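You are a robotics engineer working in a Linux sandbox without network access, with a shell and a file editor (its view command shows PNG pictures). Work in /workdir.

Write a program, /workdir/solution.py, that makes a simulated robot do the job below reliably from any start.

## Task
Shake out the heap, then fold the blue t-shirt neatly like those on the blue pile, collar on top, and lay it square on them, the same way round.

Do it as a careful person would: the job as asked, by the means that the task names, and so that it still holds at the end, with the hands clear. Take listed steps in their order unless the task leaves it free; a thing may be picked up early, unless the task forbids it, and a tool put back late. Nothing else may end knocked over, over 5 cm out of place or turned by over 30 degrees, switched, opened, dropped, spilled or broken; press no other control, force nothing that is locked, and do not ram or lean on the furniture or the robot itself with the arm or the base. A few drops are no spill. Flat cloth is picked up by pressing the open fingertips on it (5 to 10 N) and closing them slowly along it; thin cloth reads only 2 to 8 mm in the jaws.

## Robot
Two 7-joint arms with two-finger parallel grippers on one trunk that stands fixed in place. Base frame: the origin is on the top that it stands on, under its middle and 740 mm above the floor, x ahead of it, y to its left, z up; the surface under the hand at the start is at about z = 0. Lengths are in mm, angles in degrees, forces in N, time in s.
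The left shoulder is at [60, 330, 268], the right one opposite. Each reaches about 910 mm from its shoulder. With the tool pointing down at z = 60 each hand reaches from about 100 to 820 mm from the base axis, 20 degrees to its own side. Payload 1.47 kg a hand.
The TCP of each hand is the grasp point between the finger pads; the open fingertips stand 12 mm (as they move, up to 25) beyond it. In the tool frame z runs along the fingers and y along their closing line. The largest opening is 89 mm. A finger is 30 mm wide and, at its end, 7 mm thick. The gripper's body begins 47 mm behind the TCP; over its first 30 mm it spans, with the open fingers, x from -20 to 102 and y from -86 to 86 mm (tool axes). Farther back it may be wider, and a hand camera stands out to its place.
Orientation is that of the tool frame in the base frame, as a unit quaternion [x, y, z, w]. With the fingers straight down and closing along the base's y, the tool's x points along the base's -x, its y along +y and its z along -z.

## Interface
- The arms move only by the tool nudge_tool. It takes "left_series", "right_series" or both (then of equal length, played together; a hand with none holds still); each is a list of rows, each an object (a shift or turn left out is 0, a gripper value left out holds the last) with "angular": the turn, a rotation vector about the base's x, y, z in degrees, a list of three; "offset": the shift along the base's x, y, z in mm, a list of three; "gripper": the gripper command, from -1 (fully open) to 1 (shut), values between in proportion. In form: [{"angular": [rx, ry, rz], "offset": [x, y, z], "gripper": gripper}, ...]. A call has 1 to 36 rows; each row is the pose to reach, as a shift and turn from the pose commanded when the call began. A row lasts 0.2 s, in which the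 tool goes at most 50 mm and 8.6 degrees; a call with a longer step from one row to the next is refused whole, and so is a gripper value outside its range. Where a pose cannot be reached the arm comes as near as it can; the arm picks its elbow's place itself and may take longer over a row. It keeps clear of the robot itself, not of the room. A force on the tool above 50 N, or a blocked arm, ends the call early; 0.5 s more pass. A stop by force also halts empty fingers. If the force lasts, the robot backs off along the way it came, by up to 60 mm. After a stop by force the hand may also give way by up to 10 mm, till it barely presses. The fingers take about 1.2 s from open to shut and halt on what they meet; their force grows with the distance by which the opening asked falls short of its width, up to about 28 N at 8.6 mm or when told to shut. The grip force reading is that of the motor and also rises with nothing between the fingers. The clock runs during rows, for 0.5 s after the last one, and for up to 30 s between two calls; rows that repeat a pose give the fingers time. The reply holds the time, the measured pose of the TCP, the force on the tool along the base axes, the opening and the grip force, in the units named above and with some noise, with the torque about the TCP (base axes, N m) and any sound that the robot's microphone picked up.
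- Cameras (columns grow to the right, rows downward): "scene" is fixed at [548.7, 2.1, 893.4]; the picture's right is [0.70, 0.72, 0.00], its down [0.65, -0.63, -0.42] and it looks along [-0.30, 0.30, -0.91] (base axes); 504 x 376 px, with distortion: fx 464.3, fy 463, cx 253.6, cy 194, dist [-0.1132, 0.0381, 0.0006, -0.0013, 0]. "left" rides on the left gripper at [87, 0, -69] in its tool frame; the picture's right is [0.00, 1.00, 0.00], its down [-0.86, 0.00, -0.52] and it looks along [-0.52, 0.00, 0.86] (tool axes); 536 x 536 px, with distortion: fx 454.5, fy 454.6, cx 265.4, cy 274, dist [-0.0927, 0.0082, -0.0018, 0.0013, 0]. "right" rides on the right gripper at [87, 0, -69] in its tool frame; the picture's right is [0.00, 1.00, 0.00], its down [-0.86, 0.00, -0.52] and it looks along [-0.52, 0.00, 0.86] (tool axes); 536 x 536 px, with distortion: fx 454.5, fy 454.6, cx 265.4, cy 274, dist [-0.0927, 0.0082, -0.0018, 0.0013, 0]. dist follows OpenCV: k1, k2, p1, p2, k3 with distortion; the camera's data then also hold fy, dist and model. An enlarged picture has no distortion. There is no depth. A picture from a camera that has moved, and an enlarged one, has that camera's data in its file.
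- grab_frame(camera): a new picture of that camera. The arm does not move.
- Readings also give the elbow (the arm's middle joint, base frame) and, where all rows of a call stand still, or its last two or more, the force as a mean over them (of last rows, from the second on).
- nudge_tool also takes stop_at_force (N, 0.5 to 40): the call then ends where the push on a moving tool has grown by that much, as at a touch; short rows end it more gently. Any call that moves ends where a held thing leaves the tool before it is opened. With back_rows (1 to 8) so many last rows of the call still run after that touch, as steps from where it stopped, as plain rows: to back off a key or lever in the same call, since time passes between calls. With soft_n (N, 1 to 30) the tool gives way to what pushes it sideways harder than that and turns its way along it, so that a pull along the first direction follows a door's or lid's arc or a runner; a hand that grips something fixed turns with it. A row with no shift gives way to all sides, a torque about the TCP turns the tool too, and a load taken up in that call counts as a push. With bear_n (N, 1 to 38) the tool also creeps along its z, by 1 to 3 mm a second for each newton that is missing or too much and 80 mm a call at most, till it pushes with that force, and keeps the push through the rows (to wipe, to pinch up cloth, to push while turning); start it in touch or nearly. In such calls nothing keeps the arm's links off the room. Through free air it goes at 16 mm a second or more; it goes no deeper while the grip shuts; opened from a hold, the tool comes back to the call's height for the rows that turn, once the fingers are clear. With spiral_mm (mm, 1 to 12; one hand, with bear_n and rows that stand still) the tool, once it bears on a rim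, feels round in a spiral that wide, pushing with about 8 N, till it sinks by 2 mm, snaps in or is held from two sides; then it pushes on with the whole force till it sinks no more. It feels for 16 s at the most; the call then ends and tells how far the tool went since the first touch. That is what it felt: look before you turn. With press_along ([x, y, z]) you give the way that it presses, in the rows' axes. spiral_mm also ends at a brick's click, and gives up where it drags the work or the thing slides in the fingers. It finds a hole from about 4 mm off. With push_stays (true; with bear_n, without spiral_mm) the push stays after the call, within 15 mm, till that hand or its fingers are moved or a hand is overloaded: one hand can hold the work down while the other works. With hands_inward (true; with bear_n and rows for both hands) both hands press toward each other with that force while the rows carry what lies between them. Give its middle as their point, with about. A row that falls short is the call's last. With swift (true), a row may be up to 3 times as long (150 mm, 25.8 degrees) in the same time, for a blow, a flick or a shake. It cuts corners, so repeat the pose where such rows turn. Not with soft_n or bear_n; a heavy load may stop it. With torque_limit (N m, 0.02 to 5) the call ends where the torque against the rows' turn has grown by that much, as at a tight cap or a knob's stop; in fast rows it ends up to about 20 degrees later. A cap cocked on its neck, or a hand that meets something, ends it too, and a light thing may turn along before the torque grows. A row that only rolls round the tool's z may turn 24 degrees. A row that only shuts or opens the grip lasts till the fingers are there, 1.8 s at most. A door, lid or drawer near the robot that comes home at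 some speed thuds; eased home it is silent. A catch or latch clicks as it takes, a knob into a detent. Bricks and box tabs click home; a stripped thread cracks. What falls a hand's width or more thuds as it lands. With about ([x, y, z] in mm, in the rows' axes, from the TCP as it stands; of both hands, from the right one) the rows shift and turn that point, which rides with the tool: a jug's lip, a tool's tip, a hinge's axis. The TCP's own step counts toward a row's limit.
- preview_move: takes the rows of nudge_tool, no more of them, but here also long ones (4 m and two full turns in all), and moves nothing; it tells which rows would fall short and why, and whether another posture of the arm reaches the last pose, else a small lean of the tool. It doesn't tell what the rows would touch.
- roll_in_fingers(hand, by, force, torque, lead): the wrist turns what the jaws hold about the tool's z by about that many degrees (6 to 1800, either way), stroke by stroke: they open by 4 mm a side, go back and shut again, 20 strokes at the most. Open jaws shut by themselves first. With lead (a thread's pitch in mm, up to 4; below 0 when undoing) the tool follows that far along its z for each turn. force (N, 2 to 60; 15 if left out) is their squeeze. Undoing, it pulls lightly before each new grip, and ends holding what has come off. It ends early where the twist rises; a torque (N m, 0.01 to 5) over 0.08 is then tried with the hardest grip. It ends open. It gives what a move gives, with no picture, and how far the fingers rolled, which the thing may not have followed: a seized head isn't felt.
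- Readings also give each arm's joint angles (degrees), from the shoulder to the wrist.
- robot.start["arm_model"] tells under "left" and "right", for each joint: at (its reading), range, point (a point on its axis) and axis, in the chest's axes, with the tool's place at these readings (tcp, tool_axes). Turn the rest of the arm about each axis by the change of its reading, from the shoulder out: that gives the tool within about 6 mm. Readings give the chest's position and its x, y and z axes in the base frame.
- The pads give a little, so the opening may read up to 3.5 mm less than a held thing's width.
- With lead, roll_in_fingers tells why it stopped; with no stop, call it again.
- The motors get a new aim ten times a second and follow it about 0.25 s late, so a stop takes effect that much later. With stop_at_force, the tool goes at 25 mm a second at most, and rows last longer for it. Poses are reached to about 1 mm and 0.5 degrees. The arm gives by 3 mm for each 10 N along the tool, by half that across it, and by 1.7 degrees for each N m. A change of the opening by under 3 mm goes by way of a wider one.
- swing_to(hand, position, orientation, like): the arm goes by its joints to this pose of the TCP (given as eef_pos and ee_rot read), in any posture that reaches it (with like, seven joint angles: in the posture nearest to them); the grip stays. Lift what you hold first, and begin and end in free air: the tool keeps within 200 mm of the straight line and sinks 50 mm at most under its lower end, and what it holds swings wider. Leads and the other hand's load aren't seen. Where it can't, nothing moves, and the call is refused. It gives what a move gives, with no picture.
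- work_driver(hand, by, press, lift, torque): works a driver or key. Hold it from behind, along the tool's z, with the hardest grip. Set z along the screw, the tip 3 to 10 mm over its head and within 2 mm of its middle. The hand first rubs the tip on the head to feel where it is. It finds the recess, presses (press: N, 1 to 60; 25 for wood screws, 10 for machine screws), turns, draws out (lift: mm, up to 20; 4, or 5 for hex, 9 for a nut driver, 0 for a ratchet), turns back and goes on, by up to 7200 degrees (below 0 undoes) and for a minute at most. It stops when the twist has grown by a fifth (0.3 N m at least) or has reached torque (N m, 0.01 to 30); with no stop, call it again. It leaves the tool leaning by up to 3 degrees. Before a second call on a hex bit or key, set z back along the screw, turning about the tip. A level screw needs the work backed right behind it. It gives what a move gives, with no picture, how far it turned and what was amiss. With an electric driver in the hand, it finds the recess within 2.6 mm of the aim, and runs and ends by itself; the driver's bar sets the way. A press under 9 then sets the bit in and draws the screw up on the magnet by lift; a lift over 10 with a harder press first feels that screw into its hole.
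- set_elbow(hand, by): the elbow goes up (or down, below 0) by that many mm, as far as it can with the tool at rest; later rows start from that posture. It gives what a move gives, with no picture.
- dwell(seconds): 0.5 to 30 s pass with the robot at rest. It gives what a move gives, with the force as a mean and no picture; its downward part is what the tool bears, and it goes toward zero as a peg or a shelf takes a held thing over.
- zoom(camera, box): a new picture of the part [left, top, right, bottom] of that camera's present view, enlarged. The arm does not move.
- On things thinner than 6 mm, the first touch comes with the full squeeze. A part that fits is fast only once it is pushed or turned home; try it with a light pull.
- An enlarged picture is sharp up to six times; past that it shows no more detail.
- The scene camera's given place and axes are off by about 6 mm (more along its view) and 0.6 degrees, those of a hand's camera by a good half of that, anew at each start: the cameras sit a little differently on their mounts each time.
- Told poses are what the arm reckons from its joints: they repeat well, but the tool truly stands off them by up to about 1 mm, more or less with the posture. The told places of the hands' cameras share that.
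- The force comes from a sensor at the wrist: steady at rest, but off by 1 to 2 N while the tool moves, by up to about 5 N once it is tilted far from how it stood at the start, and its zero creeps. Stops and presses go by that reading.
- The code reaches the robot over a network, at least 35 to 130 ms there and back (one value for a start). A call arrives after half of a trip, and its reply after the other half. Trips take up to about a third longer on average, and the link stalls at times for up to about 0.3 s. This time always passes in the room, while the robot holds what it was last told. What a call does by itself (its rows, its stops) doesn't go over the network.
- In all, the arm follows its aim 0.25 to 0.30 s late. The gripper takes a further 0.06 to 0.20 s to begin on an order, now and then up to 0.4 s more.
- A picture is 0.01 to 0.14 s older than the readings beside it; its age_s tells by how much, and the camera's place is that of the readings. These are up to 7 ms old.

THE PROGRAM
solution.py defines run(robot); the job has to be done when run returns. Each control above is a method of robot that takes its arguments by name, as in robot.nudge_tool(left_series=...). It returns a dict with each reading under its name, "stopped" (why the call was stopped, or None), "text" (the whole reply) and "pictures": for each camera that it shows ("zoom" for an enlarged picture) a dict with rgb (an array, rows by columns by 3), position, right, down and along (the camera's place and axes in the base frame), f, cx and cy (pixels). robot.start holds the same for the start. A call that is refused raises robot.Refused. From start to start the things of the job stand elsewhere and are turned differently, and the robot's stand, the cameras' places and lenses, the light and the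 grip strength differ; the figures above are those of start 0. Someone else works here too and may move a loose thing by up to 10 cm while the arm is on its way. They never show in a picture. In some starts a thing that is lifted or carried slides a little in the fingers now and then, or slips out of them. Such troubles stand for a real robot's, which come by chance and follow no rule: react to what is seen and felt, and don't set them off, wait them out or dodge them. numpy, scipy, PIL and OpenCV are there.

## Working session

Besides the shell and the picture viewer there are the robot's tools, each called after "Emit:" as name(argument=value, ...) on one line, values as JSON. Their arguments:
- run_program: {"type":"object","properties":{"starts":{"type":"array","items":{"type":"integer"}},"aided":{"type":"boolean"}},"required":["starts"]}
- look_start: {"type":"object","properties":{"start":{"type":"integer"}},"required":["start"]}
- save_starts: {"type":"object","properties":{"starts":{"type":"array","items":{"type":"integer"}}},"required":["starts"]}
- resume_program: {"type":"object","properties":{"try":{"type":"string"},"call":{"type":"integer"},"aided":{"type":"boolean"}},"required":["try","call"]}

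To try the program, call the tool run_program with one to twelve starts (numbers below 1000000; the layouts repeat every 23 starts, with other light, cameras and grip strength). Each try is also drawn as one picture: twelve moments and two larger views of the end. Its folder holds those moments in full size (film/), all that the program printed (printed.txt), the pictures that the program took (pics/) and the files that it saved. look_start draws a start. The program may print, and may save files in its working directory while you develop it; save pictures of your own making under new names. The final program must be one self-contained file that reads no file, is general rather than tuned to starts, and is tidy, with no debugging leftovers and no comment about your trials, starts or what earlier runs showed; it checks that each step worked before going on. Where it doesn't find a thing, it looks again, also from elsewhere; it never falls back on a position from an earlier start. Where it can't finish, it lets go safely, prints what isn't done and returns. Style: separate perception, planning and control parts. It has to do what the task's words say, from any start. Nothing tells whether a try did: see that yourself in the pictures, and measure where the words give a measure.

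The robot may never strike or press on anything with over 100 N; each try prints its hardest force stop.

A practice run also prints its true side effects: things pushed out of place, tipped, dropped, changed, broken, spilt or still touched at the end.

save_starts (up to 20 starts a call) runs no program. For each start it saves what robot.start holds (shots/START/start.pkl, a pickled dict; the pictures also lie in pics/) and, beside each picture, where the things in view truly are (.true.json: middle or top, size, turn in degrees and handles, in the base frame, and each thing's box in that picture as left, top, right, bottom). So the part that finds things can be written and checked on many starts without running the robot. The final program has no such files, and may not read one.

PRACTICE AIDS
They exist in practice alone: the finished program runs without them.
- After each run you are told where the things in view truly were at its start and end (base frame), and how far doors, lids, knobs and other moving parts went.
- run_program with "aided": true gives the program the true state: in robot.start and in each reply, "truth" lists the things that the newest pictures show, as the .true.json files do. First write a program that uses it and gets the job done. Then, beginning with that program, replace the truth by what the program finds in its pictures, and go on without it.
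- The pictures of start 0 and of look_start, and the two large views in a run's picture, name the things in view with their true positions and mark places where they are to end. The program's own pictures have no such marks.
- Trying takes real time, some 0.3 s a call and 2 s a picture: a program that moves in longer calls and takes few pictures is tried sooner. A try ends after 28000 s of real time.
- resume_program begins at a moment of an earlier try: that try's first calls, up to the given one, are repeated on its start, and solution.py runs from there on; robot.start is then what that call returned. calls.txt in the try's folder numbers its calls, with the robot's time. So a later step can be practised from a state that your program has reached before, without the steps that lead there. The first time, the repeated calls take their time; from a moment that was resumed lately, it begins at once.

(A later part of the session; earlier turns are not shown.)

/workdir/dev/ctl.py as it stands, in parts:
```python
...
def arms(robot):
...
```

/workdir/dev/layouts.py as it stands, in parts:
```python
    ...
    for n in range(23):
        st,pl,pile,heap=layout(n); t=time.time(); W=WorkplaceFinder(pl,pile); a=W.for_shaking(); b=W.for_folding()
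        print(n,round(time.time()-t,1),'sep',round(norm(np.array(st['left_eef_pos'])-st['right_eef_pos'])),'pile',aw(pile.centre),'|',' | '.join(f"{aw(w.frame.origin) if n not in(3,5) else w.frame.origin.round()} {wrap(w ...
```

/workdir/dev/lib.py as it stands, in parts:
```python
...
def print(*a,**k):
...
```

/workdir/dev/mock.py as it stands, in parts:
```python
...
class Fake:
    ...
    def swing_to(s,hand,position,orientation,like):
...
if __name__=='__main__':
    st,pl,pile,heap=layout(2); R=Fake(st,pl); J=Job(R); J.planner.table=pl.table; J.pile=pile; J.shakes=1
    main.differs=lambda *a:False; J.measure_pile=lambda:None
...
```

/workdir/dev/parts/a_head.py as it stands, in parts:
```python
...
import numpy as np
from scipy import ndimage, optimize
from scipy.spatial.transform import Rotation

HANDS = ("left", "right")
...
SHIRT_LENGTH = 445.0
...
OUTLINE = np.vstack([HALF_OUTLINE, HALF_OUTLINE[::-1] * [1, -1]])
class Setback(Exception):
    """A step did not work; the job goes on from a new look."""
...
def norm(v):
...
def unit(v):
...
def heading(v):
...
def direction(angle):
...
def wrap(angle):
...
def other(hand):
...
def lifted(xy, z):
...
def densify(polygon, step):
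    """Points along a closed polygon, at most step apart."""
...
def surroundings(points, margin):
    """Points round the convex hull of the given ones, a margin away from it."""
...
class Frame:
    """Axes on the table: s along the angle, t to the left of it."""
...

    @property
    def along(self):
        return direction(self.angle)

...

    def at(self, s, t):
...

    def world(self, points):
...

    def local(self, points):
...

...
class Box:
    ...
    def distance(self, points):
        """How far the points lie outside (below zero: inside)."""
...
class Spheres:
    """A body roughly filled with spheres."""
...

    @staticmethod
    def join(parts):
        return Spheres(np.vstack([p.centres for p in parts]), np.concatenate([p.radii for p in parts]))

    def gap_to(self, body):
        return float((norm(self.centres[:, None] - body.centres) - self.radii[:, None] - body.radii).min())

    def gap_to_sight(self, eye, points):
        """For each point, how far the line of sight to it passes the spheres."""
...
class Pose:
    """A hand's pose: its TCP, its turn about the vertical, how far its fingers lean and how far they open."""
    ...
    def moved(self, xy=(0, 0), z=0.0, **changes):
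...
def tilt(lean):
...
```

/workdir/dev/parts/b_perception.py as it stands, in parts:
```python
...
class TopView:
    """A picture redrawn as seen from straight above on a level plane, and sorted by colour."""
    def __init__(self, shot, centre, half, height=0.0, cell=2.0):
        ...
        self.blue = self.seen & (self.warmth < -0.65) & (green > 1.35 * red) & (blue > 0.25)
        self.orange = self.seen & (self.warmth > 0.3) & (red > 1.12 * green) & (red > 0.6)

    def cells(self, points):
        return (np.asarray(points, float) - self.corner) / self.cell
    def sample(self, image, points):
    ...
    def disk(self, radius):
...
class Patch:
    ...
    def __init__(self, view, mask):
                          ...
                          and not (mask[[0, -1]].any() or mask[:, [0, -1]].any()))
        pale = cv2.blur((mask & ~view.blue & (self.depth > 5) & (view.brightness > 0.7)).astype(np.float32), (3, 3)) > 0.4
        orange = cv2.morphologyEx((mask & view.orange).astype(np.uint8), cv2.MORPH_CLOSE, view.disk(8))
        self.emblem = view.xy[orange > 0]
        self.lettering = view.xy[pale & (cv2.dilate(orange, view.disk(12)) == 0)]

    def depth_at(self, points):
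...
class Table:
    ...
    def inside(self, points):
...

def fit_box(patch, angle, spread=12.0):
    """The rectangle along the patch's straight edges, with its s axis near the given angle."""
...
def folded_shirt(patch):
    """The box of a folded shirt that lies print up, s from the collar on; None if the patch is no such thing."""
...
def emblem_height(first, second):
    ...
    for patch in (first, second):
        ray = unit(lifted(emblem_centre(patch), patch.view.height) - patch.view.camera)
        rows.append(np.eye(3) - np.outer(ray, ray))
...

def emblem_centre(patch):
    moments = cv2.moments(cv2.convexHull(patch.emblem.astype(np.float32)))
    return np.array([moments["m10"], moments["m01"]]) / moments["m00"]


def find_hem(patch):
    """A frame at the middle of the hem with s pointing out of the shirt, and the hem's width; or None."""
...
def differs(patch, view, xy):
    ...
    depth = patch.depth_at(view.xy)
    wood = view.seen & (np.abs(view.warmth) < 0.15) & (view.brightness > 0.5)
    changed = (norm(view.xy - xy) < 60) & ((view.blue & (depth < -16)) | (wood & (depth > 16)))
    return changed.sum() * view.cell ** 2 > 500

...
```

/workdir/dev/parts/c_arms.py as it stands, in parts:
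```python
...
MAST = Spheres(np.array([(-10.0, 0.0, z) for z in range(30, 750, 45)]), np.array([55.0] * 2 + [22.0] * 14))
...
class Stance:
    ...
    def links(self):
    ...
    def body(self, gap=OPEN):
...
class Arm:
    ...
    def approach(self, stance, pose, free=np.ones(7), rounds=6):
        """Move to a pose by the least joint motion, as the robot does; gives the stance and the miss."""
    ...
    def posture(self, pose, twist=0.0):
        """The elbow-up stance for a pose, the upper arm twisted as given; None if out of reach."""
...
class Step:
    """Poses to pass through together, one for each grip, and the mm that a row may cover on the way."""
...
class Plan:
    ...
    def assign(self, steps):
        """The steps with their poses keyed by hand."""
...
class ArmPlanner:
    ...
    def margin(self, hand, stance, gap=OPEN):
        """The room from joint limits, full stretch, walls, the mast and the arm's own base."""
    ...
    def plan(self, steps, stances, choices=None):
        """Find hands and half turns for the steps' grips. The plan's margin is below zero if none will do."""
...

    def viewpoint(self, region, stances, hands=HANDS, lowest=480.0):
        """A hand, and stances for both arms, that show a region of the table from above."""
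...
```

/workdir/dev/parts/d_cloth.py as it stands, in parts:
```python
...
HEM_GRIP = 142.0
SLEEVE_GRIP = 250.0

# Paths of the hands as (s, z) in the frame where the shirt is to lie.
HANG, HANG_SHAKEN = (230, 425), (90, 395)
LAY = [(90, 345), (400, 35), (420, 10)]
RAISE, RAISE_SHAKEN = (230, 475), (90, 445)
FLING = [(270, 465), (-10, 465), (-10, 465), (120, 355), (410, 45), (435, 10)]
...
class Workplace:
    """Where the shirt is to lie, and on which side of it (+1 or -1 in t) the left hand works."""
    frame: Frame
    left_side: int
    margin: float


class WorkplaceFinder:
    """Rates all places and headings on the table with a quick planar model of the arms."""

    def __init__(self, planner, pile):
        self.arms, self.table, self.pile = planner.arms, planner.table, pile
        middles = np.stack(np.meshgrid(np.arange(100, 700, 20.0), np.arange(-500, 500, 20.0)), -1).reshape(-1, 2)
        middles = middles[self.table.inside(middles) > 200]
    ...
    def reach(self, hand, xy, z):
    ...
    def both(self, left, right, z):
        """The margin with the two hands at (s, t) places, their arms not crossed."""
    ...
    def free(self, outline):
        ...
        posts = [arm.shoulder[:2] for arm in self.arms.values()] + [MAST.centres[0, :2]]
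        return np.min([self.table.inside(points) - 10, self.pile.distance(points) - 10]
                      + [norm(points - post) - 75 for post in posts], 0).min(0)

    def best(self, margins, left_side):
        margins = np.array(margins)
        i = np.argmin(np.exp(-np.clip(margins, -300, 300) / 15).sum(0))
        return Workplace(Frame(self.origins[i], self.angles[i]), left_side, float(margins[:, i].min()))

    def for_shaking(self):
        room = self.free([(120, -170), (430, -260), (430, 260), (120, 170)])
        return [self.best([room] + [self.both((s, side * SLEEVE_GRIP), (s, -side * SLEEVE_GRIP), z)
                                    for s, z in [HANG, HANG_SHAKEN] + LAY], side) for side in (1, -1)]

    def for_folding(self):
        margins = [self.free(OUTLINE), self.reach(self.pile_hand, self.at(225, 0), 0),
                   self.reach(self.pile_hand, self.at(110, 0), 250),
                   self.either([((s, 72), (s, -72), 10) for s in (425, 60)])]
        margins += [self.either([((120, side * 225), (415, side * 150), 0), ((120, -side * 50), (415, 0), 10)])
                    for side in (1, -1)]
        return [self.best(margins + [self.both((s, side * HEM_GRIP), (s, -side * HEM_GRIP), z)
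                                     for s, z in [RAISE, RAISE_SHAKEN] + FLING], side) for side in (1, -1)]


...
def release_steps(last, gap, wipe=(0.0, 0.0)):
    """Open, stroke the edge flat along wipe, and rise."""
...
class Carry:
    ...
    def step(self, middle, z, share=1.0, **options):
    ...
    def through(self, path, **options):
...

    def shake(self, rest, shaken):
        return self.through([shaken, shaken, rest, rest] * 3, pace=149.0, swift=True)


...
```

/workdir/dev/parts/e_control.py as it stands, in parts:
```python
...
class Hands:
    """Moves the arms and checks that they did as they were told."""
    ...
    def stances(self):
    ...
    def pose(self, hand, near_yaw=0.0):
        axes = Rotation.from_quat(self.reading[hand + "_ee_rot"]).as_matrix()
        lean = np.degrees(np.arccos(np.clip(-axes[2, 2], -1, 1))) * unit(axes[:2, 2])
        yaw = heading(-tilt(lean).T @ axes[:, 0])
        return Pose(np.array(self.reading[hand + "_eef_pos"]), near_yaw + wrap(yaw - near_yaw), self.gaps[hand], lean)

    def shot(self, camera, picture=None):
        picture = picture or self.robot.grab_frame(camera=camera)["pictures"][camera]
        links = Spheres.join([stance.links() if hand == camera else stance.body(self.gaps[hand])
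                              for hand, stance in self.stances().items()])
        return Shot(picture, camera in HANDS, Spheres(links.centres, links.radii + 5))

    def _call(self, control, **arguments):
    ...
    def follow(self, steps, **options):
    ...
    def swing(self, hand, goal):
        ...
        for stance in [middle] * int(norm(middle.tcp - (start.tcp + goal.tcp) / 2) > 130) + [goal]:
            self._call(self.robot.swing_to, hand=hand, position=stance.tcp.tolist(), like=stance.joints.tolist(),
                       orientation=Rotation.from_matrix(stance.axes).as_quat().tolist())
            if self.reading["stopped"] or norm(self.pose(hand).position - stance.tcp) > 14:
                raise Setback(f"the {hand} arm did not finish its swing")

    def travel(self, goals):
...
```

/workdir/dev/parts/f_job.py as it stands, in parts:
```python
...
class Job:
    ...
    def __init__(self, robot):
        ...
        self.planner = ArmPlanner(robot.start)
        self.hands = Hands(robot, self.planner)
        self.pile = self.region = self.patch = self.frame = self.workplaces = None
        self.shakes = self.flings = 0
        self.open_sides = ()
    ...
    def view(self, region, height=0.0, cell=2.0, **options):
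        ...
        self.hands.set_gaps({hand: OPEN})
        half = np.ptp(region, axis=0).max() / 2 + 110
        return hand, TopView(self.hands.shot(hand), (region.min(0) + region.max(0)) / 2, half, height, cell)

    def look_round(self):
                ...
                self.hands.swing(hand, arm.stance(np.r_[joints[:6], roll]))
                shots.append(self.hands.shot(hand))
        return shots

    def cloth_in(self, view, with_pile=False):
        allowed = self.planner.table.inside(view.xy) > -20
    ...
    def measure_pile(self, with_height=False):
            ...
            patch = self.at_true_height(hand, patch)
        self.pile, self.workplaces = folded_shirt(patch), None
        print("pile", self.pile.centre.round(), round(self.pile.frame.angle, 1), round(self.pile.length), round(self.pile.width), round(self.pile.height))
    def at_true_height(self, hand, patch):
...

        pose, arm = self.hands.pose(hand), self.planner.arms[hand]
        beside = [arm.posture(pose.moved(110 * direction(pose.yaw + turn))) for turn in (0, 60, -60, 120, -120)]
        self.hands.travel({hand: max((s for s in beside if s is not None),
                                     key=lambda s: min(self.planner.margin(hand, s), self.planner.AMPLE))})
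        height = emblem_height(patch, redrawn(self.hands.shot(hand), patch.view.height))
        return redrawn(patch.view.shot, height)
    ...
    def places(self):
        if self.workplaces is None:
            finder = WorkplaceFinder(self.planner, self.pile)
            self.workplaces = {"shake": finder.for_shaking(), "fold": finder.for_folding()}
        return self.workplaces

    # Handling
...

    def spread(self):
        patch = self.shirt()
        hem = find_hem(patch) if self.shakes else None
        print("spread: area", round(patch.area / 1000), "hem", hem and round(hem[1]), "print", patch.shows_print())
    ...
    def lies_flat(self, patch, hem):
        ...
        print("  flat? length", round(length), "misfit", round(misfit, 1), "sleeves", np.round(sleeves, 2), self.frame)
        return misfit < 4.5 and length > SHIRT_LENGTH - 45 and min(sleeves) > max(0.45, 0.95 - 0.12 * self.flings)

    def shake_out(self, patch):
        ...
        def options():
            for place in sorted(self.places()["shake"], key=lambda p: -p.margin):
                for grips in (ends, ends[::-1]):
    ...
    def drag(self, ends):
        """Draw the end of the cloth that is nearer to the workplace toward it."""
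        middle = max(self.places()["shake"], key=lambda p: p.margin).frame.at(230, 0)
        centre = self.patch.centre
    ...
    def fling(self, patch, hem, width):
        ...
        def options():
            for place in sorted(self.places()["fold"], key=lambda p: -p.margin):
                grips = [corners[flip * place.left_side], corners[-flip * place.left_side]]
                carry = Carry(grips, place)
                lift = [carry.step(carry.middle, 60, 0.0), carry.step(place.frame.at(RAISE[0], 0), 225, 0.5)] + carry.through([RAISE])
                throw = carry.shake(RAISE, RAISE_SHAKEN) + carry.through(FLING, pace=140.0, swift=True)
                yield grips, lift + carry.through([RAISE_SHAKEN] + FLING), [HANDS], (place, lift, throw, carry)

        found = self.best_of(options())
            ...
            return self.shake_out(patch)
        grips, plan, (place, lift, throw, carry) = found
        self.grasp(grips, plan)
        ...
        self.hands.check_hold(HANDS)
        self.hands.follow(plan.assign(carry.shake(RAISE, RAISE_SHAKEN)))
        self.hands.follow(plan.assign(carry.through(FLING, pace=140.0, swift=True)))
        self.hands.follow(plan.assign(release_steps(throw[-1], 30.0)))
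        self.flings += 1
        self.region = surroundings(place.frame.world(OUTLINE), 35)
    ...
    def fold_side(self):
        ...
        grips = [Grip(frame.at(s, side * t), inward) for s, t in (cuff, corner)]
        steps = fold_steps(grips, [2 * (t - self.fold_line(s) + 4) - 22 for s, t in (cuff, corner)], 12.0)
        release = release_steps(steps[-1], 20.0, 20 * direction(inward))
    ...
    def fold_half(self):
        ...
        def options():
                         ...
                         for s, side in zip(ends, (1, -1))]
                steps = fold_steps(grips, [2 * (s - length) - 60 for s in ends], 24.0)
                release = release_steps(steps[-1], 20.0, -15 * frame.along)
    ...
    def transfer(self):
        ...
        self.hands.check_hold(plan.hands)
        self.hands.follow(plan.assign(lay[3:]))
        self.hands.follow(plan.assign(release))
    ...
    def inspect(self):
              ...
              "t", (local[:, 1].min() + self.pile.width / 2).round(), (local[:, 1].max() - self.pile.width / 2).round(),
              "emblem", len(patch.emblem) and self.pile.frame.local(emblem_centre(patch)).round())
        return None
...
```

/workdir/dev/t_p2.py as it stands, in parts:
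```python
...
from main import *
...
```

View /workdir/view/a.png

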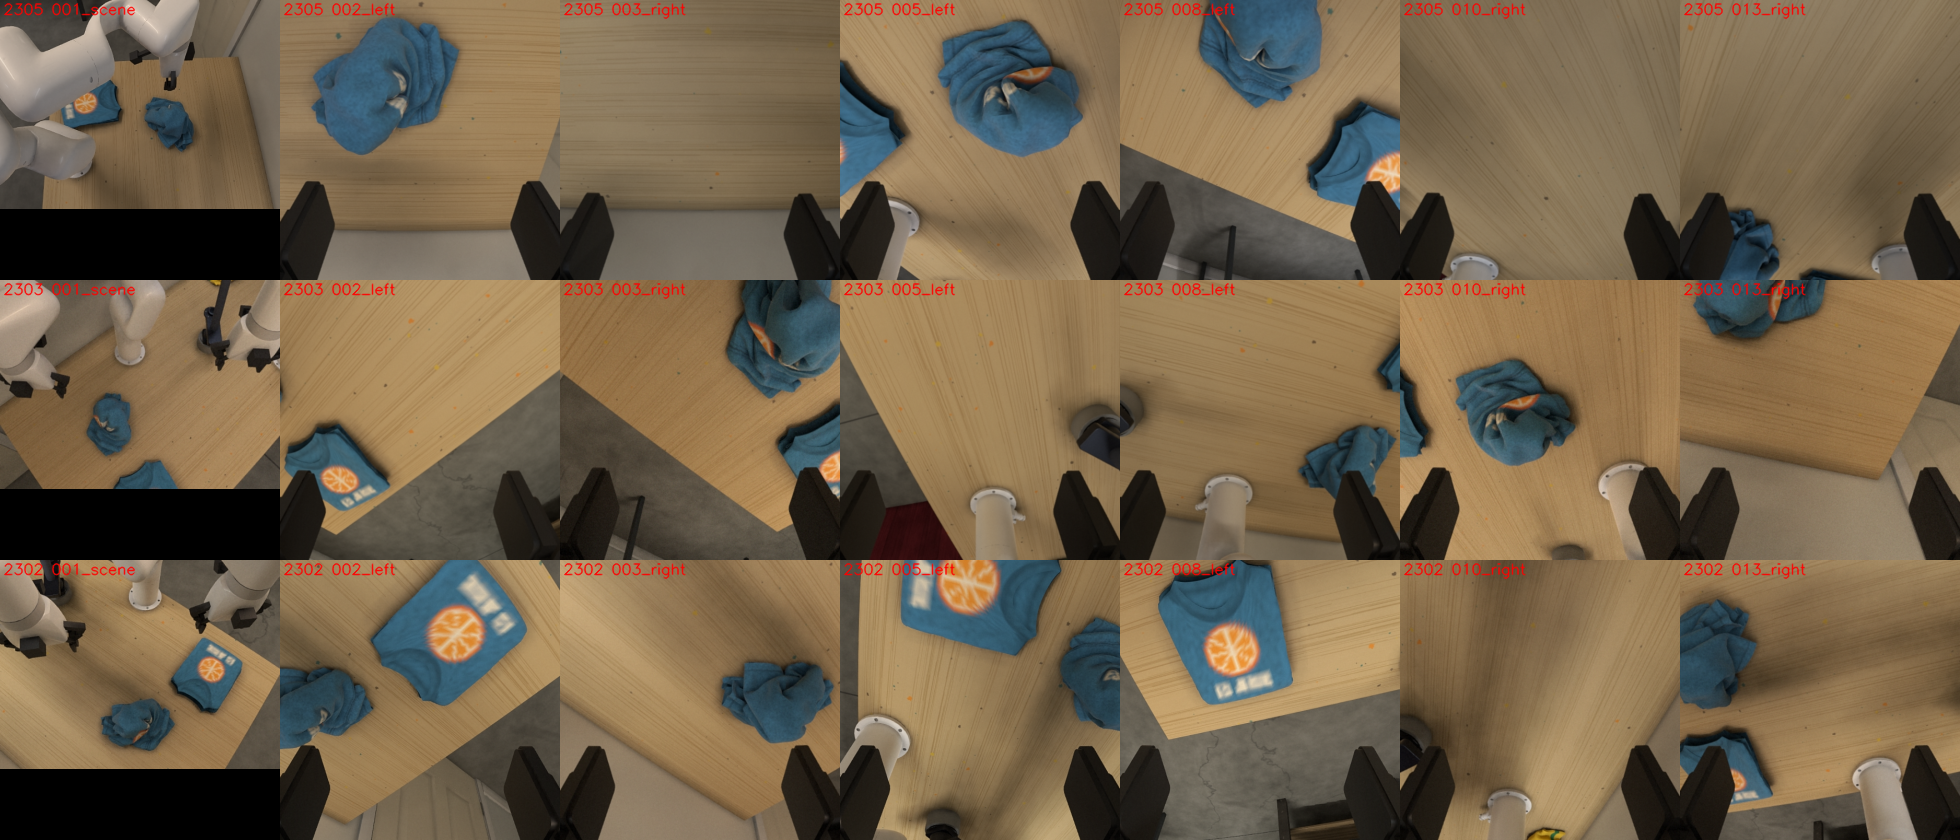

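```bash
cd /workdir/dev/parts; python3 - <<'EOF'
import re
def sub(f,a,b,n=1):
    s=open(f).read(); assert s.count(a)>=1,(f,a[:60]); open(f,'w').write(s.replace(a,b) if n==0 else s.replace(a,b,n))
f='a_head.py'
sub(f,"from scipy import ndimage, optimize\n","from scipy import ndimage, optimize\nfrom scipy.spatial import cKDTree\n")
f='b_perception.py'
sub(f,"""        self.orange = self.seen & (self.warmth > 0.3) & (red > 1.12 * green) & (red > 0.6)
""","""        self.orange = self.seen & (self.warmth > 0.3) & (red > 1.12 * green) & (red > 0.6)
        self.wood = self.seen & (np.abs(self.warmth) < 0.25) & (np.abs(np.log(red / green)) < 0.12)
""")
sub(f,"""        pale = cv2.blur((mask & ~view.blue & (self.depth > 5) & (view.brightness > 0.7)).astype(np.float32), (3, 3)) > 0.4
        orange = cv2.morphologyEx((mask & view.orange).astype(np.uint8), cv2.MORPH_CLOSE, view.disk(8))
        self.emblem = view.xy[orange > 0]
        self.lettering = view.xy[pale & (cv2.dilate(orange, view.disk(12)) == 0)]
""","""        pale = cv2.blur((mask & ~view.blue & (self.depth > 5) & (view.brightness > 0.6)).astype(np.float32), (3, 3)) > 0.4
        disc = cv2.morphologyEx(ndimage.binary_fill_holes(pale).astype(np.uint8), cv2.MORPH_OPEN, view.disk(20))
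        self.emblem = view.xy[disc > 0]
        self.lettering = view.xy[pale & (cv2.dilate(disc, view.disk(8)) == 0)]
""")
sub(f,"lifted(emblem_centre(patch), patch.view.height)","lifted(patch.emblem.mean(0), patch.view.height)")
sub(f,'''def emblem_centre(patch):
    moments = cv2.moments(cv2.convexHull(patch.emblem.astype(np.float32)))
    return np.array([moments["m10"], moments["m01"]]) / moments["m00"]


''','')
sub(f,"""    wood = view.seen & (np.abs(view.warmth) < 0.15) & (view.brightness > 0.5)
    changed = (norm(view.xy - xy) < 60) & ((view.blue & (depth < -16)) | (wood & (depth > 16)))
""","""    changed = (norm(view.xy - xy) < 60) & ((view.blue & (depth < -16)) | (view.wood & (depth > 16)))
""")
sub(f,'''def fit_box(patch''','''class Ground:
    """What the pictures so far tell of the table top: where it is clear, and where other things lie."""

    def __init__(self):
        self.view, self.clear, self.coloured, self.odd = None, False, False, 0

    def add(self, shot):
        view = self.view = TopView(shot, (250, 0), 800, cell=8.0)
        clear = view.wood | (cv2.dilate(view.blue.astype(np.uint8), view.disk(48)) > 0)
        grey = np.abs(view.warmth + 0.45) < 0.3
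        self.clear = self.clear | clear
        self.coloured = self.coloured | (view.seen & ~clear & ~grey & (view.brightness > 0.3))
        self.odd = self.odd + (view.seen & ~clear)

    def things(self, table):
        taken = (self.coloured | (self.odd > 1)) & ~self.clear & (table.inside(self.view.xy) > 25)
        return self.view.xy[cv2.morphologyEx(taken.astype(np.uint8), cv2.MORPH_OPEN, self.view.disk(16)) > 0]

    def share_unseen(self, points):
        return float((self.view.sample(self.clear | (self.odd > 0), points) < 0.5).mean())


def fit_box(patch''')
f='d_cloth.py'
sub(f,'''    left_side: int
    margin: float
''','''    left_side: int
    margin: float
    outline: np.ndarray
''')
sub(f,'''    def __init__(self, planner, pile):
        self.arms, self.table, self.pile = planner.arms, planner.table, pile
''','''    def __init__(self, planner, pile, things):
        self.arms, self.table, self.pile = planner.arms, planner.table, pile
        self.things = cKDTree(np.vstack([things, [(1e4, 1e4)]]))
''')
sub(f,'''        return np.min([self.table.inside(points) - 10, self.pile.distance(points) - 10]
''','''        return np.min([self.table.inside(points) - 10, self.pile.distance(points) - 10,
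                       self.things.query(points, distance_upper_bound=150)[0] - 30]
''')
sub(f,'''    def best(self, margins, left_side):
        margins = np.array(margins)
        i = np.argmin(np.exp(-np.clip(margins, -300, 300) / 15).sum(0))
        return Workplace(Frame(self.origins[i], self.angles[i]), left_side, float(margins[:, i].min()))

    def for_shaking(self):
        room = self.free([(120, -170), (430, -260), (430, 260), (120, 170)])
        return [self.best([room] + [self.both((s, side * SLEEVE_GRIP), (s, -side * SLEEVE_GRIP), z)
                                    for s, z in [HANG, HANG_SHAKEN] + LAY], side) for side in (1, -1)]
''','''    def best(self, outline, margins, half_span, path):
        """The best place with the left hand on either side, the better first; a far worse one is left out."""
        places, room = [], self.free(outline)
        for side in (1, -1):
            rated = np.array([room] + margins + [self.both((s, side * half_span), (s, -side * half_span), z) for s, z in path])
            i = np.argmin(np.exp(-np.clip(rated, -300, 300) / 15).sum(0))
            frame = Frame(self.origins[i], self.angles[i])
            places.append(Workplace(frame, side, float(rated[:, i].min()), frame.world(outline)))
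        places.sort(key=lambda place: -place.margin)
        return [place for place in places if place.margin > min(-10.0, places[0].margin - 10)]

    def for_shaking(self):
        outline = np.array([(120, -170), (430, -260), (430, 260), (120, 170)])
        return self.best(outline, [], SLEEVE_GRIP, [HANG, HANG_SHAKEN] + LAY)
''')
sub(f,"margins = [self.free(OUTLINE), self.reach(","margins = [self.reach(")
sub(f,'''        return [self.best(margins + [self.both((s, side * HEM_GRIP), (s, -side * HEM_GRIP), z)
                                     for s, z in [RAISE, RAISE_SHAKEN] + FLING], side) for side in (1, -1)]
''','''        return self.best(OUTLINE, margins, HEM_GRIP, [RAISE, RAISE_SHAKEN] + FLING)
''')
sub(f,"for s in (425, 60)])]","for s in (425, 40)])]")
sub(f,'''    def shake(self, rest, shaken):
        return self.through([shaken, shaken, rest, rest] * 3, pace=149.0, swift=True)
''','''    def shake(self, rest, shaken, times=3):
        return self.through([shaken, shaken, rest, rest] * times, pace=149.0, swift=True)
''')
f='e_control.py'
sub(f,'''        links = Spheres.join([stance.links() if hand == camera else stance.body(self.gaps[hand])
                              for hand, stance in self.stances().items()])
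''','''        links = Spheres.join([MAST] + [stance.links() if hand == camera else stance.body(self.gaps[hand])
                                       for hand, stance in self.stances().items()])
''')
sub(f,'''        axes = Rotation.from_quat(self.reading[hand + "_ee_rot"]).as_matrix()
        lean = np.degrees(np.arccos(np.clip(-axes[2, 2], -1, 1))) * unit(axes[:2, 2])
        yaw = heading(-tilt(lean).T @ axes[:, 0])
        return Pose(np.array(self.reading[hand + "_eef_pos"]), near_yaw + wrap(yaw - near_yaw), self.gaps[hand], lean)
''','''        axes = Rotation.from_quat(self.reading[hand + "_ee_rot"]).as_matrix()
        return Pose.of(np.array(self.reading[hand + "_eef_pos"]), axes, self.gaps[hand], near_yaw)
''')
sub('a_head.py','''    @property
    def axes(self):
        return tilt(self.lean)''','''    @staticmethod
    def of(position, axes, gap, near_yaw):
        lean = np.degrees(np.arccos(np.clip(-axes[2, 2], -1, 1))) * unit(axes[:2, 2])
        return Pose(position, near_yaw + wrap(heading(-tilt(lean).T @ axes[:, 0]) - near_yaw), gap, lean)

    @property
    def axes(self):
        return tilt(self.lean)''')
sub(f,'''            self._call(self.robot.swing_to, hand=hand, position=stance.tcp.tolist(), like=stance.joints.tolist(),
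                       orientation=Rotation.from_matrix(stance.axes).as_quat().tolist())
            if self.reading["stopped"] or norm(self.pose(hand).position - stance.tcp) > 14:
                raise Setback(f"the {hand} arm did not finish its swing")
''','''            try:
                self.reading = self.robot.swing_to(hand=hand, position=stance.tcp.tolist(), like=stance.joints.tolist(),
                                                   orientation=Rotation.from_matrix(stance.axes).as_quat().tolist())
            except self.robot.Refused:
                print("refused", hand, self.stances()[hand].joints.round(), stance.joints.round(), self.stances()[other(hand)].joints.round())
                self.glide(hand, stance)
            if self.reading["stopped"] or norm(self.pose(hand).position - stance.tcp) > 14:
                raise Setback(f"the {hand} arm did not finish its swing")

    def glide(self, hand, goal):
        """Lead the tool, in rows, along the way that a swing to a stance would take."""
        arm, start, poses = self.planner.arms[hand], self.stances()[hand], [self.pose(hand)]
        for joints in np.linspace(start.joints, goal.joints, 3 + int(np.abs(goal.joints - start.joints).max() / 30))[1:]:
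            stance = arm.stance(joints)
            poses.append(Pose.of(stance.tcp, stance.axes, self.gaps[hand], poses[-1].yaw))
        self.follow([Step({hand: pose}) for pose in poses[1:]])
''')
f='f_job.py'
sub(f,'''        self.hands = Hands(robot, self.planner)
''','''        self.hands = Hands(robot, self.planner)
        self.ground = Ground()
''')
sub(f,'''        half = np.ptp(region, axis=0).max() / 2 + 110
        return hand, TopView(self.hands.shot(hand), (region''','''        shot, half = self.hands.shot(hand), np.ptp(region, axis=0).max() / 2 + 110
        self.ground.add(shot)
        return hand, TopView(shot, (region''')
sub(f,'''                shots.append(self.hands.shot(hand))
        return shots''','''                shots.append(self.hands.shot(hand))
        for shot in shots:
            self.ground.add(shot)
        return shots''')
sub(f,'''        pose, arm = self.hands.pose(hand), self.planner.arms[hand]
        beside = [arm.posture(pose.moved(110 * direction(pose.yaw + turn))) for turn in (0, 60, -60, 120, -120)]
        self.hands.travel({hand: max((s for s in beside if s is not None),
                                     key=lambda s: min(self.planner.margin(hand, s), self.planner.AMPLE))})
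''','''        self.hands.follow([Step({hand: self.planner.beside(hand, self.hands.stances(), self.hands.pose(hand))})])
''')
sub('c_arms.py','''    def viewpoint(self''','''    def beside(self, hand, stances, pose):
        """A pose beside the given one, for a second view of the same place."""
        def room(goal):
            stance, miss = self.arms[hand].approach(stances[hand], goal, rounds=10)
            return min(self.AMPLE, self.margin(hand, stance), stance.body().gap_to(stances[other(hand)].body()) - 20) - miss

        return max((pose.moved(115 * direction(pose.yaw + turn)) for turn in (120, -120, 150, -150, 180)), key=room)

    def viewpoint(self''')
sub(f,'''        if self.workplaces is None:
            finder = WorkplaceFinder(self.planner, self.pile)
            self.workplaces = {"shake": finder.for_shaking(), "fold": finder.for_folding()}
        return self.workplaces
''','''        """The workplaces for shaking and for folding, on ground that has been seen to be clear."""
        for _ in range(3 if self.workplaces is None else 0):
            finder = WorkplaceFinder(self.planner, self.pile, self.ground.things(self.planner.table))
            self.workplaces = {"shake": finder.for_shaking(), "fold": finder.for_folding()}
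            regions = [surroundings(places[0].outline, 30) for places in self.workplaces.values()]
            print("places", len(self.ground.things(self.planner.table)), [(p.frame.origin.round().tolist(), p.frame.angle, round(p.margin)) for ps in self.workplaces.values() for p in ps], [round(self.ground.share_unseen(r), 2) for r in regions])
            unseen = max(regions, key=self.ground.share_unseen)
            if self.ground.share_unseen(unseen) < 0.12:
                break
            self.view(unseen)
        return self.workplaces
''')
sub(f,'sorted(self.places()["shake"], key=lambda p: -p.margin)','self.places()["shake"]')
sub(f,'sorted(self.places()["fold"], key=lambda p: -p.margin)','self.places()["fold"]')
sub(f,'max(self.places()["shake"], key=lambda p: p.margin)','self.places()["shake"][0]')
sub(f,'''    def spread(self):
        patch''','''    def spread(self):
        self.places()
        patch''')
sub(f,"self.pile, self.workplaces = folded_shirt(patch), None","self.pile, self.workplaces = folded_shirt(patch), None")
sub(f,"return misfit < 4.5 and length > SHIRT_LENGTH - 45 and min(sleeves) > max(0.45, 0.95 - 0.12 * self.flings)","return misfit < 4.5 and length > SHIRT_LENGTH - 45")
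sub(f,"[2 * (t - self.fold_line(s) + 4) - 22 for s, t in (cuff, corner)]","[2 * (t - self.fold_line(s)) - slack for (s, t), slack in ((cuff, 34), (corner, 22))]")
sub(f,"2 * (s - length) - 60","2 * (s - length) - 22")
sub(f,"self.pile.frame.local(emblem_centre(patch)).round()","self.pile.frame.local(patch.emblem.mean(0)).round()")
sub(f,'''                lift = [carry.step(carry.middle, 60, 0.0), carry.step(place.frame.at(RAISE[0], 0), 225, 0.5)] + carry.through([RAISE])
                throw = carry.shake(RAISE, RAISE_SHAKEN) + carry.through(FLING, pace=140.0, swift=True)
                yield grips, lift + carry.through([RAISE_SHAKEN] + FLING), [HANDS], (place, lift, throw, carry)
''','''                lift = [carry.step(carry.middle, 60, 0.0)]
                carry.half = min(carry.half + 4, HEM_GRIP)
                lift += [carry.step(place.frame.at(RAISE[0], 0), 225, 0.5)] + carry.through([RAISE])
                yield grips, lift + carry.through([RAISE_SHAKEN] + FLING), [HANDS], (place, lift, carry)
''')
sub(f,"(place, lift, throw, carry) = found","(place, lift, carry) = found")
sub(f,'''        self.hands.follow(plan.assign(carry.shake(RAISE, RAISE_SHAKEN)))
        self.hands.follow(plan.assign(carry.through(FLING, pace=140.0, swift=True)))
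        self.hands.follow(plan.assign(release_steps(throw[-1], 30.0)))
''','''        self.hands.follow(plan.assign(carry.shake(RAISE, RAISE_SHAKEN, SHAKES)))
        throw = carry.through(FLING, pace=140.0, swift=True)
        self.hands.follow(plan.assign(throw))
        self.hands.follow(plan.assign(release_steps(throw[-1], 30.0)))
''')
sub('d_cloth.py',"SLEEVE_GRIP = 250.0\n","SLEEVE_GRIP = 250.0\nSHAKES = 0\n")
sub(f,"self.hands.follow(plan.assign(lay[3:]))","self.hands.follow(plan.assign(lay[3:-1]))\n        self.hands.follow(plan.assign(lay[-1:]), stop_at_force=2.5)\n        release = release_steps(Step((self.hands.pose(plan.hands[0], lay[-1].poses[0].yaw + plan.turns[0]),)), 35.0)\n        plan = replace(plan, turns=(0,))")
EOF
cd ..; ./build.sh; sed -i 's/W=WorkplaceFinder(pl,pile)/W=WorkplaceFinder(pl,pile,np.zeros((0,2)))/' layouts.py; python3 layouts.py; python3 t_p2.py ../runs/023_start2304/pics/01[58]_left.png ../runs/023_start23*/pics/001_scene.png | cut -c1-220
```

```text
0 1.9 sep 435 pile [535, 651] | [367, 601] -38 m30 | [276, 643] -98 m4 | [325, 560] -45 m7
1 1.6 sep 384 pile [588, 630] | [367, 573] -38 m23 | [396, 118] 158 m16 | [325, 560] -45 m14
2 2.4 sep 499 pile [633, 612] | [339, 573] -38 m25 | [410, 132] 158 m10 | [325, 560] -45 m14
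3 1.8 sep 417 pile [288, -44] | [ 586. -195.] -158 m13 | [  94. -385.] 22 m-1 | [ 283. -237.] 45 m-47
4 2.2 sep 406 pile [666, 628] | [338, 595] -30 m27 | [507, 188] 165 m22 | [325, 560] -45 m14
5 3.4 sep 453 pile [466, 855] | [ 139. -309.] 8 m67 | [ 621. -211.] -172 m31 | [ 223. -237.] 45 m14
6 2.3 sep 343 pile [596, 638] | [381, 587] -38 m23 | [396, 118] 158 m15 | [325, 560] -45 m14
7 1.9 sep 438 pile [545, 636] | [381, 587] -38 m22 | [276, 643] -98 m4 | [325, 560] -45 m2
8 2.0 sep 380 pile [509, 650] | [353, 587] -38 m29 | [276, 643] -98 m4 | [311, 546] -45 m9
9 2.5 sep 332 pile [600, 628] | [367, 573] -38 m23 | [396, 118] 158 m14 | [325, 560] -45 m14
10 2.2 sep 331 pile [578, 624] | [367, 573] -38 m23 | [382, 132] 158 m1 | [325, 560] -45 m8
11 2.6 sep 488 pile [659, 624] | [338, 595] -30 m26 | [507, 188] 165 m16 | [325, 560] -45 m14
12 1.8 sep 425 pile [508, 643] | [353, 587] -38 m29 | [276, 643] -98 m4 | [311, 546] -45 m9
13 1.6 sep 464 pile [598, 660] | [381, 587] -38 m23 | [396, 118] 158 m16 | [325, 560] -45 m14
14 1.5 sep 501 pile [582, 644] | [381, 587] -38 m23 | [382, 132] 158 m1 | [325, 560] -45 m14
15 1.4 sep 391 pile [528, 632] | [367, 573] -38 m23 | [276, 643] -98 m4 | [311, 546] -45 m8
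16 1.5 sep 504 pile [581, 641] | [381, 587] -38 m23 | [396, 118] 158 m8 | [325, 560] -45 m14
17 2.1 sep 466 pile [781, 628] | [381, 638] -30 m48 | [588, 232] 172 m27 | [325, 560] -45 m14
18 1.5 sep 416 pile [528, 644] | [353, 587] -38 m29 | [276, 643] -98 m4 | [325, 560] -45 m4
19 2.5 sep 462 pile [763, 624] | [381, 638] -30 m48 | [588, 232] 172 m27 | [325, 560] -45 m14
20 1.8 sep 496 pile [518, 631] | [367, 573] -38 m23 | [276, 643] -98 m4 | [283, 546] -45 m11
21 2.0 sep 450 pile [569, 631] | [367, 573] -38 m23 | [382, 132] 158 m1 | [325, 560] -45 m9
22 2.3 sep 427 pile [634, 650] | [381, 587] -38 m23 | [410, 132] 158 m10 | [325, 560] -45 m14
../runs/023_start2304/pics/015_left.png [230. 179. 120.]
   38016 True 7650.0 2614.5 Box(frame=Frame(origin=array([501.41206761, 457.69891462]), angle=np.float64(142.3466665156687)), length=np.float64(221.8679114042927), width=np.float64(181.1424475168344), height=30)
   14688 False 0.0 402.75 None
../runs/023_start2304/pics/018_left.png [238. 185. 125.]
   37960 True 7645.5 2540.25 Box(frame=Frame(origin=array([500.93540097, 457.58586538]), angle=np.float64(141.98986294739538)), length=np.float64(221.57071956730493), width=np.float64(180.7322305025076), height=30)
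   18965 False 0.0 967.5 None
../runs/023_start2300/pics/001_scene.png [144. 111.  74.]
   26006 True 0.0 571.5 None
   5674 False 0.0 0.0 None
../runs/023_start2301/pics/001_scene.png [160. 124.  84.]
   24723 False 0.0 868.5 None
../runs/023_start2302/pics/001_scene.png [155. 123.  83.]
   25546 True 0.0 587.25 None
   16031 False 0.0 1966.5 None
../runs/023_start2304/pics/001_scene.png [170. 133.  91.]
   5092 False 0.0 0.0 None
../runs/023_start2305/pics/001_scene.png [119.  96.  68.]
   2963 False 0.0 0.0 None
../runs/023_start2306/pics/001_scene.png [113.  90.  61.]
   15120 False 0.0 0.0 None
   7112 False 0.0 0.0 None
../runs/023_start2307/pics/001_scene.png [194. 156. 110.]
   25852 True 0.0 614.25 None
   6487 False 0.0 0.0 None
../runs/023_start2308/pics/001_scene.png [149. 117.  82.]
   8062 False 0.0 0.0 None
```

```bash
cd /workdir/dev/parts; cat > ../ed.py <<'EOF'
def sub(f,a,b,n=1):
    f='/workdir/dev/parts/'+{'a':'a_head.py','b':'b_perception.py','c':'c_arms.py','d':'d_cloth.py','e':'e_control.py','f':'f_job.py'}[f]
    s=open(f).read(); assert s.count(a)>=1,(f,a[:80]); assert n==0 or s.count(a)==1,('many',a[:80]); open(f,'w').write(s.replace(a,b))
EOF
cd ..; python3 - <<'EOF'
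from ed import sub
sub('d',"for s, t in densify(np.array(outline, float), 60)])","for share in (1, 0.4) for s, t in densify(outline * [1.0, share], 60 / share)])")
sub('f','''                    carry.half = SLEEVE_GRIP
                    yield grips, lift + carry''','''                    carry.half = min(carry.half + slack, SLEEVE_GRIP)
                    lift += carry.through([HANG])
                    carry.half = SLEEVE_GRIP
                    yield grips, lift + carry''')
EOF
cat > variant.py <<'EOF'
class Stop(BaseException): pass
def apply(m,run,start,log):
    m.Job.ROUNDS=10
    if start%2:
        m.SHAKES=2; m.RAISE_SHAKEN=(370,450); 
    log('variant',m.SHAKES,m.RAISE,m.RAISE_SHAKEN,m.FLING)
EOF
./build.sh; python3 layouts.py | sed -n '1p;4p;6p;9p'; sed -i 's/J.shakes=1$/J.shakes=1; J.ground.things=lambda t:np.zeros((0,2)); J.ground.share_unseen=lambda p:0/' mock.py; python3 mock.py | grep -v 'swing\|nudge' | cut -c1-200
```

```text
0 2.3 sep 435 pile [535, 651] | [367, 601] -38 m30 | [368, 118] 158 m-6 | [325, 560] -45 m7
3 2.4 sep 417 pile [288, -44] | [ 586. -195.] -158 m13 | [  94. -385.] 22 m-7 | [ 283. -237.] 45 m-47
5 4.2 sep 453 pile [466, 855] | [ 139. -309.] 8 m67 | [ 621. -211.] -172 m31 | [ 223. -237.] 45 m14
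8 2.1 sep 380 pile [509, 650] | [353, 587] -38 m29 | [311, 546] -45 m9
places 0 [([223.0, 255.0], np.float64(322.5), 25), ([586.0, -5.0], np.float64(157.5), 10), ([223.0, 237.0], np.float64(315.0), 14)] [0, 0]
spread: area 27 hem None print False
  plan ('left', 'right') (0, 0) 33
pinch {'left': 4, 'right': 4}
== 020_start2302/pics/007_right.png -> spread 2.6 t 26
spread: area 97 hem 303 print True
  plan ('left', 'right') (0, 0) 19
pinch {'left': 4, 'right': 4}
== 019_start531/pics/017_left.png -> spread 0.8 t 47
spread: area 147 hem 296 print False
  flat? length 436 misfit 2.8 sleeves [1.02 1.14] Frame(origin=array([230.2133386 , 225.48028751]), angle=np.float64(-45.78582544943504))
== 019_start531/pics/031_left.png -> fold_side 0.3 t 53
side: misfit 2.5 Frame(origin=array([228.65668499, 223.55891653]), angle=np.float64(-45.352104690698866))
  cuff [106. 226.] corner [412. 144.]
  plan ('left', 'right') (0, 180) 31
pinch {'left': 4, 'right': 4}
== 019_start531/pics/031_left.png -> fold_side 0.6 t 71
['/workdir/runs/012_start71/pics/035_left.png', '/workdir/runs/012_start71/pics/043_left.png', '/workdir/runs/012_start71/pics/052_left.png']
side: misfit 1.6 Frame(origin=array([235.49495173, 206.73224378]), angle=np.float64(-41.42574784499584))
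  cuff [152. 184.] corner [415. 145.]
  plan ('left', 'right') (180, 0) 11
pinch {'left': 4, 'right': 4}
== 012_start71/pics/043_left.png -> fold_half 0.7 t 90
half: strip 442 197 out 5 [(60, 96, 89), (130, 97, 96), (200, 97, 97), (300, 98, 99), (400, 101, 96)]
  plan ('left', 'right') (180, 180) -28
  plan ('left', 'right') (180, 180) -3
  plan ('left', 'right') (180, 180) 2
  grips [array([431.,  74.]), array([439., -74.])]
pinch {'left': 4, 'right': 4}
== 012_start71/pics/052_left.png -> transfer 1.8 t 109
transfer: bundle 214 213 out 3 Frame(origin=array([234.74791915, 205.08984859]), angle=np.float64(-44.92574784499584))
  plan ('left',) (180,) 107
pinch {'left': 4}
== 017_start71/pics/066_left.png -> inspect 0.4 t 132
inspect: box 234 200 5.5 s 3.0 33.0 t -17.0 17.0 emblem [154.  -0.]
== 017_start71/pics/078_left.png -> None 0.1 t 135
```

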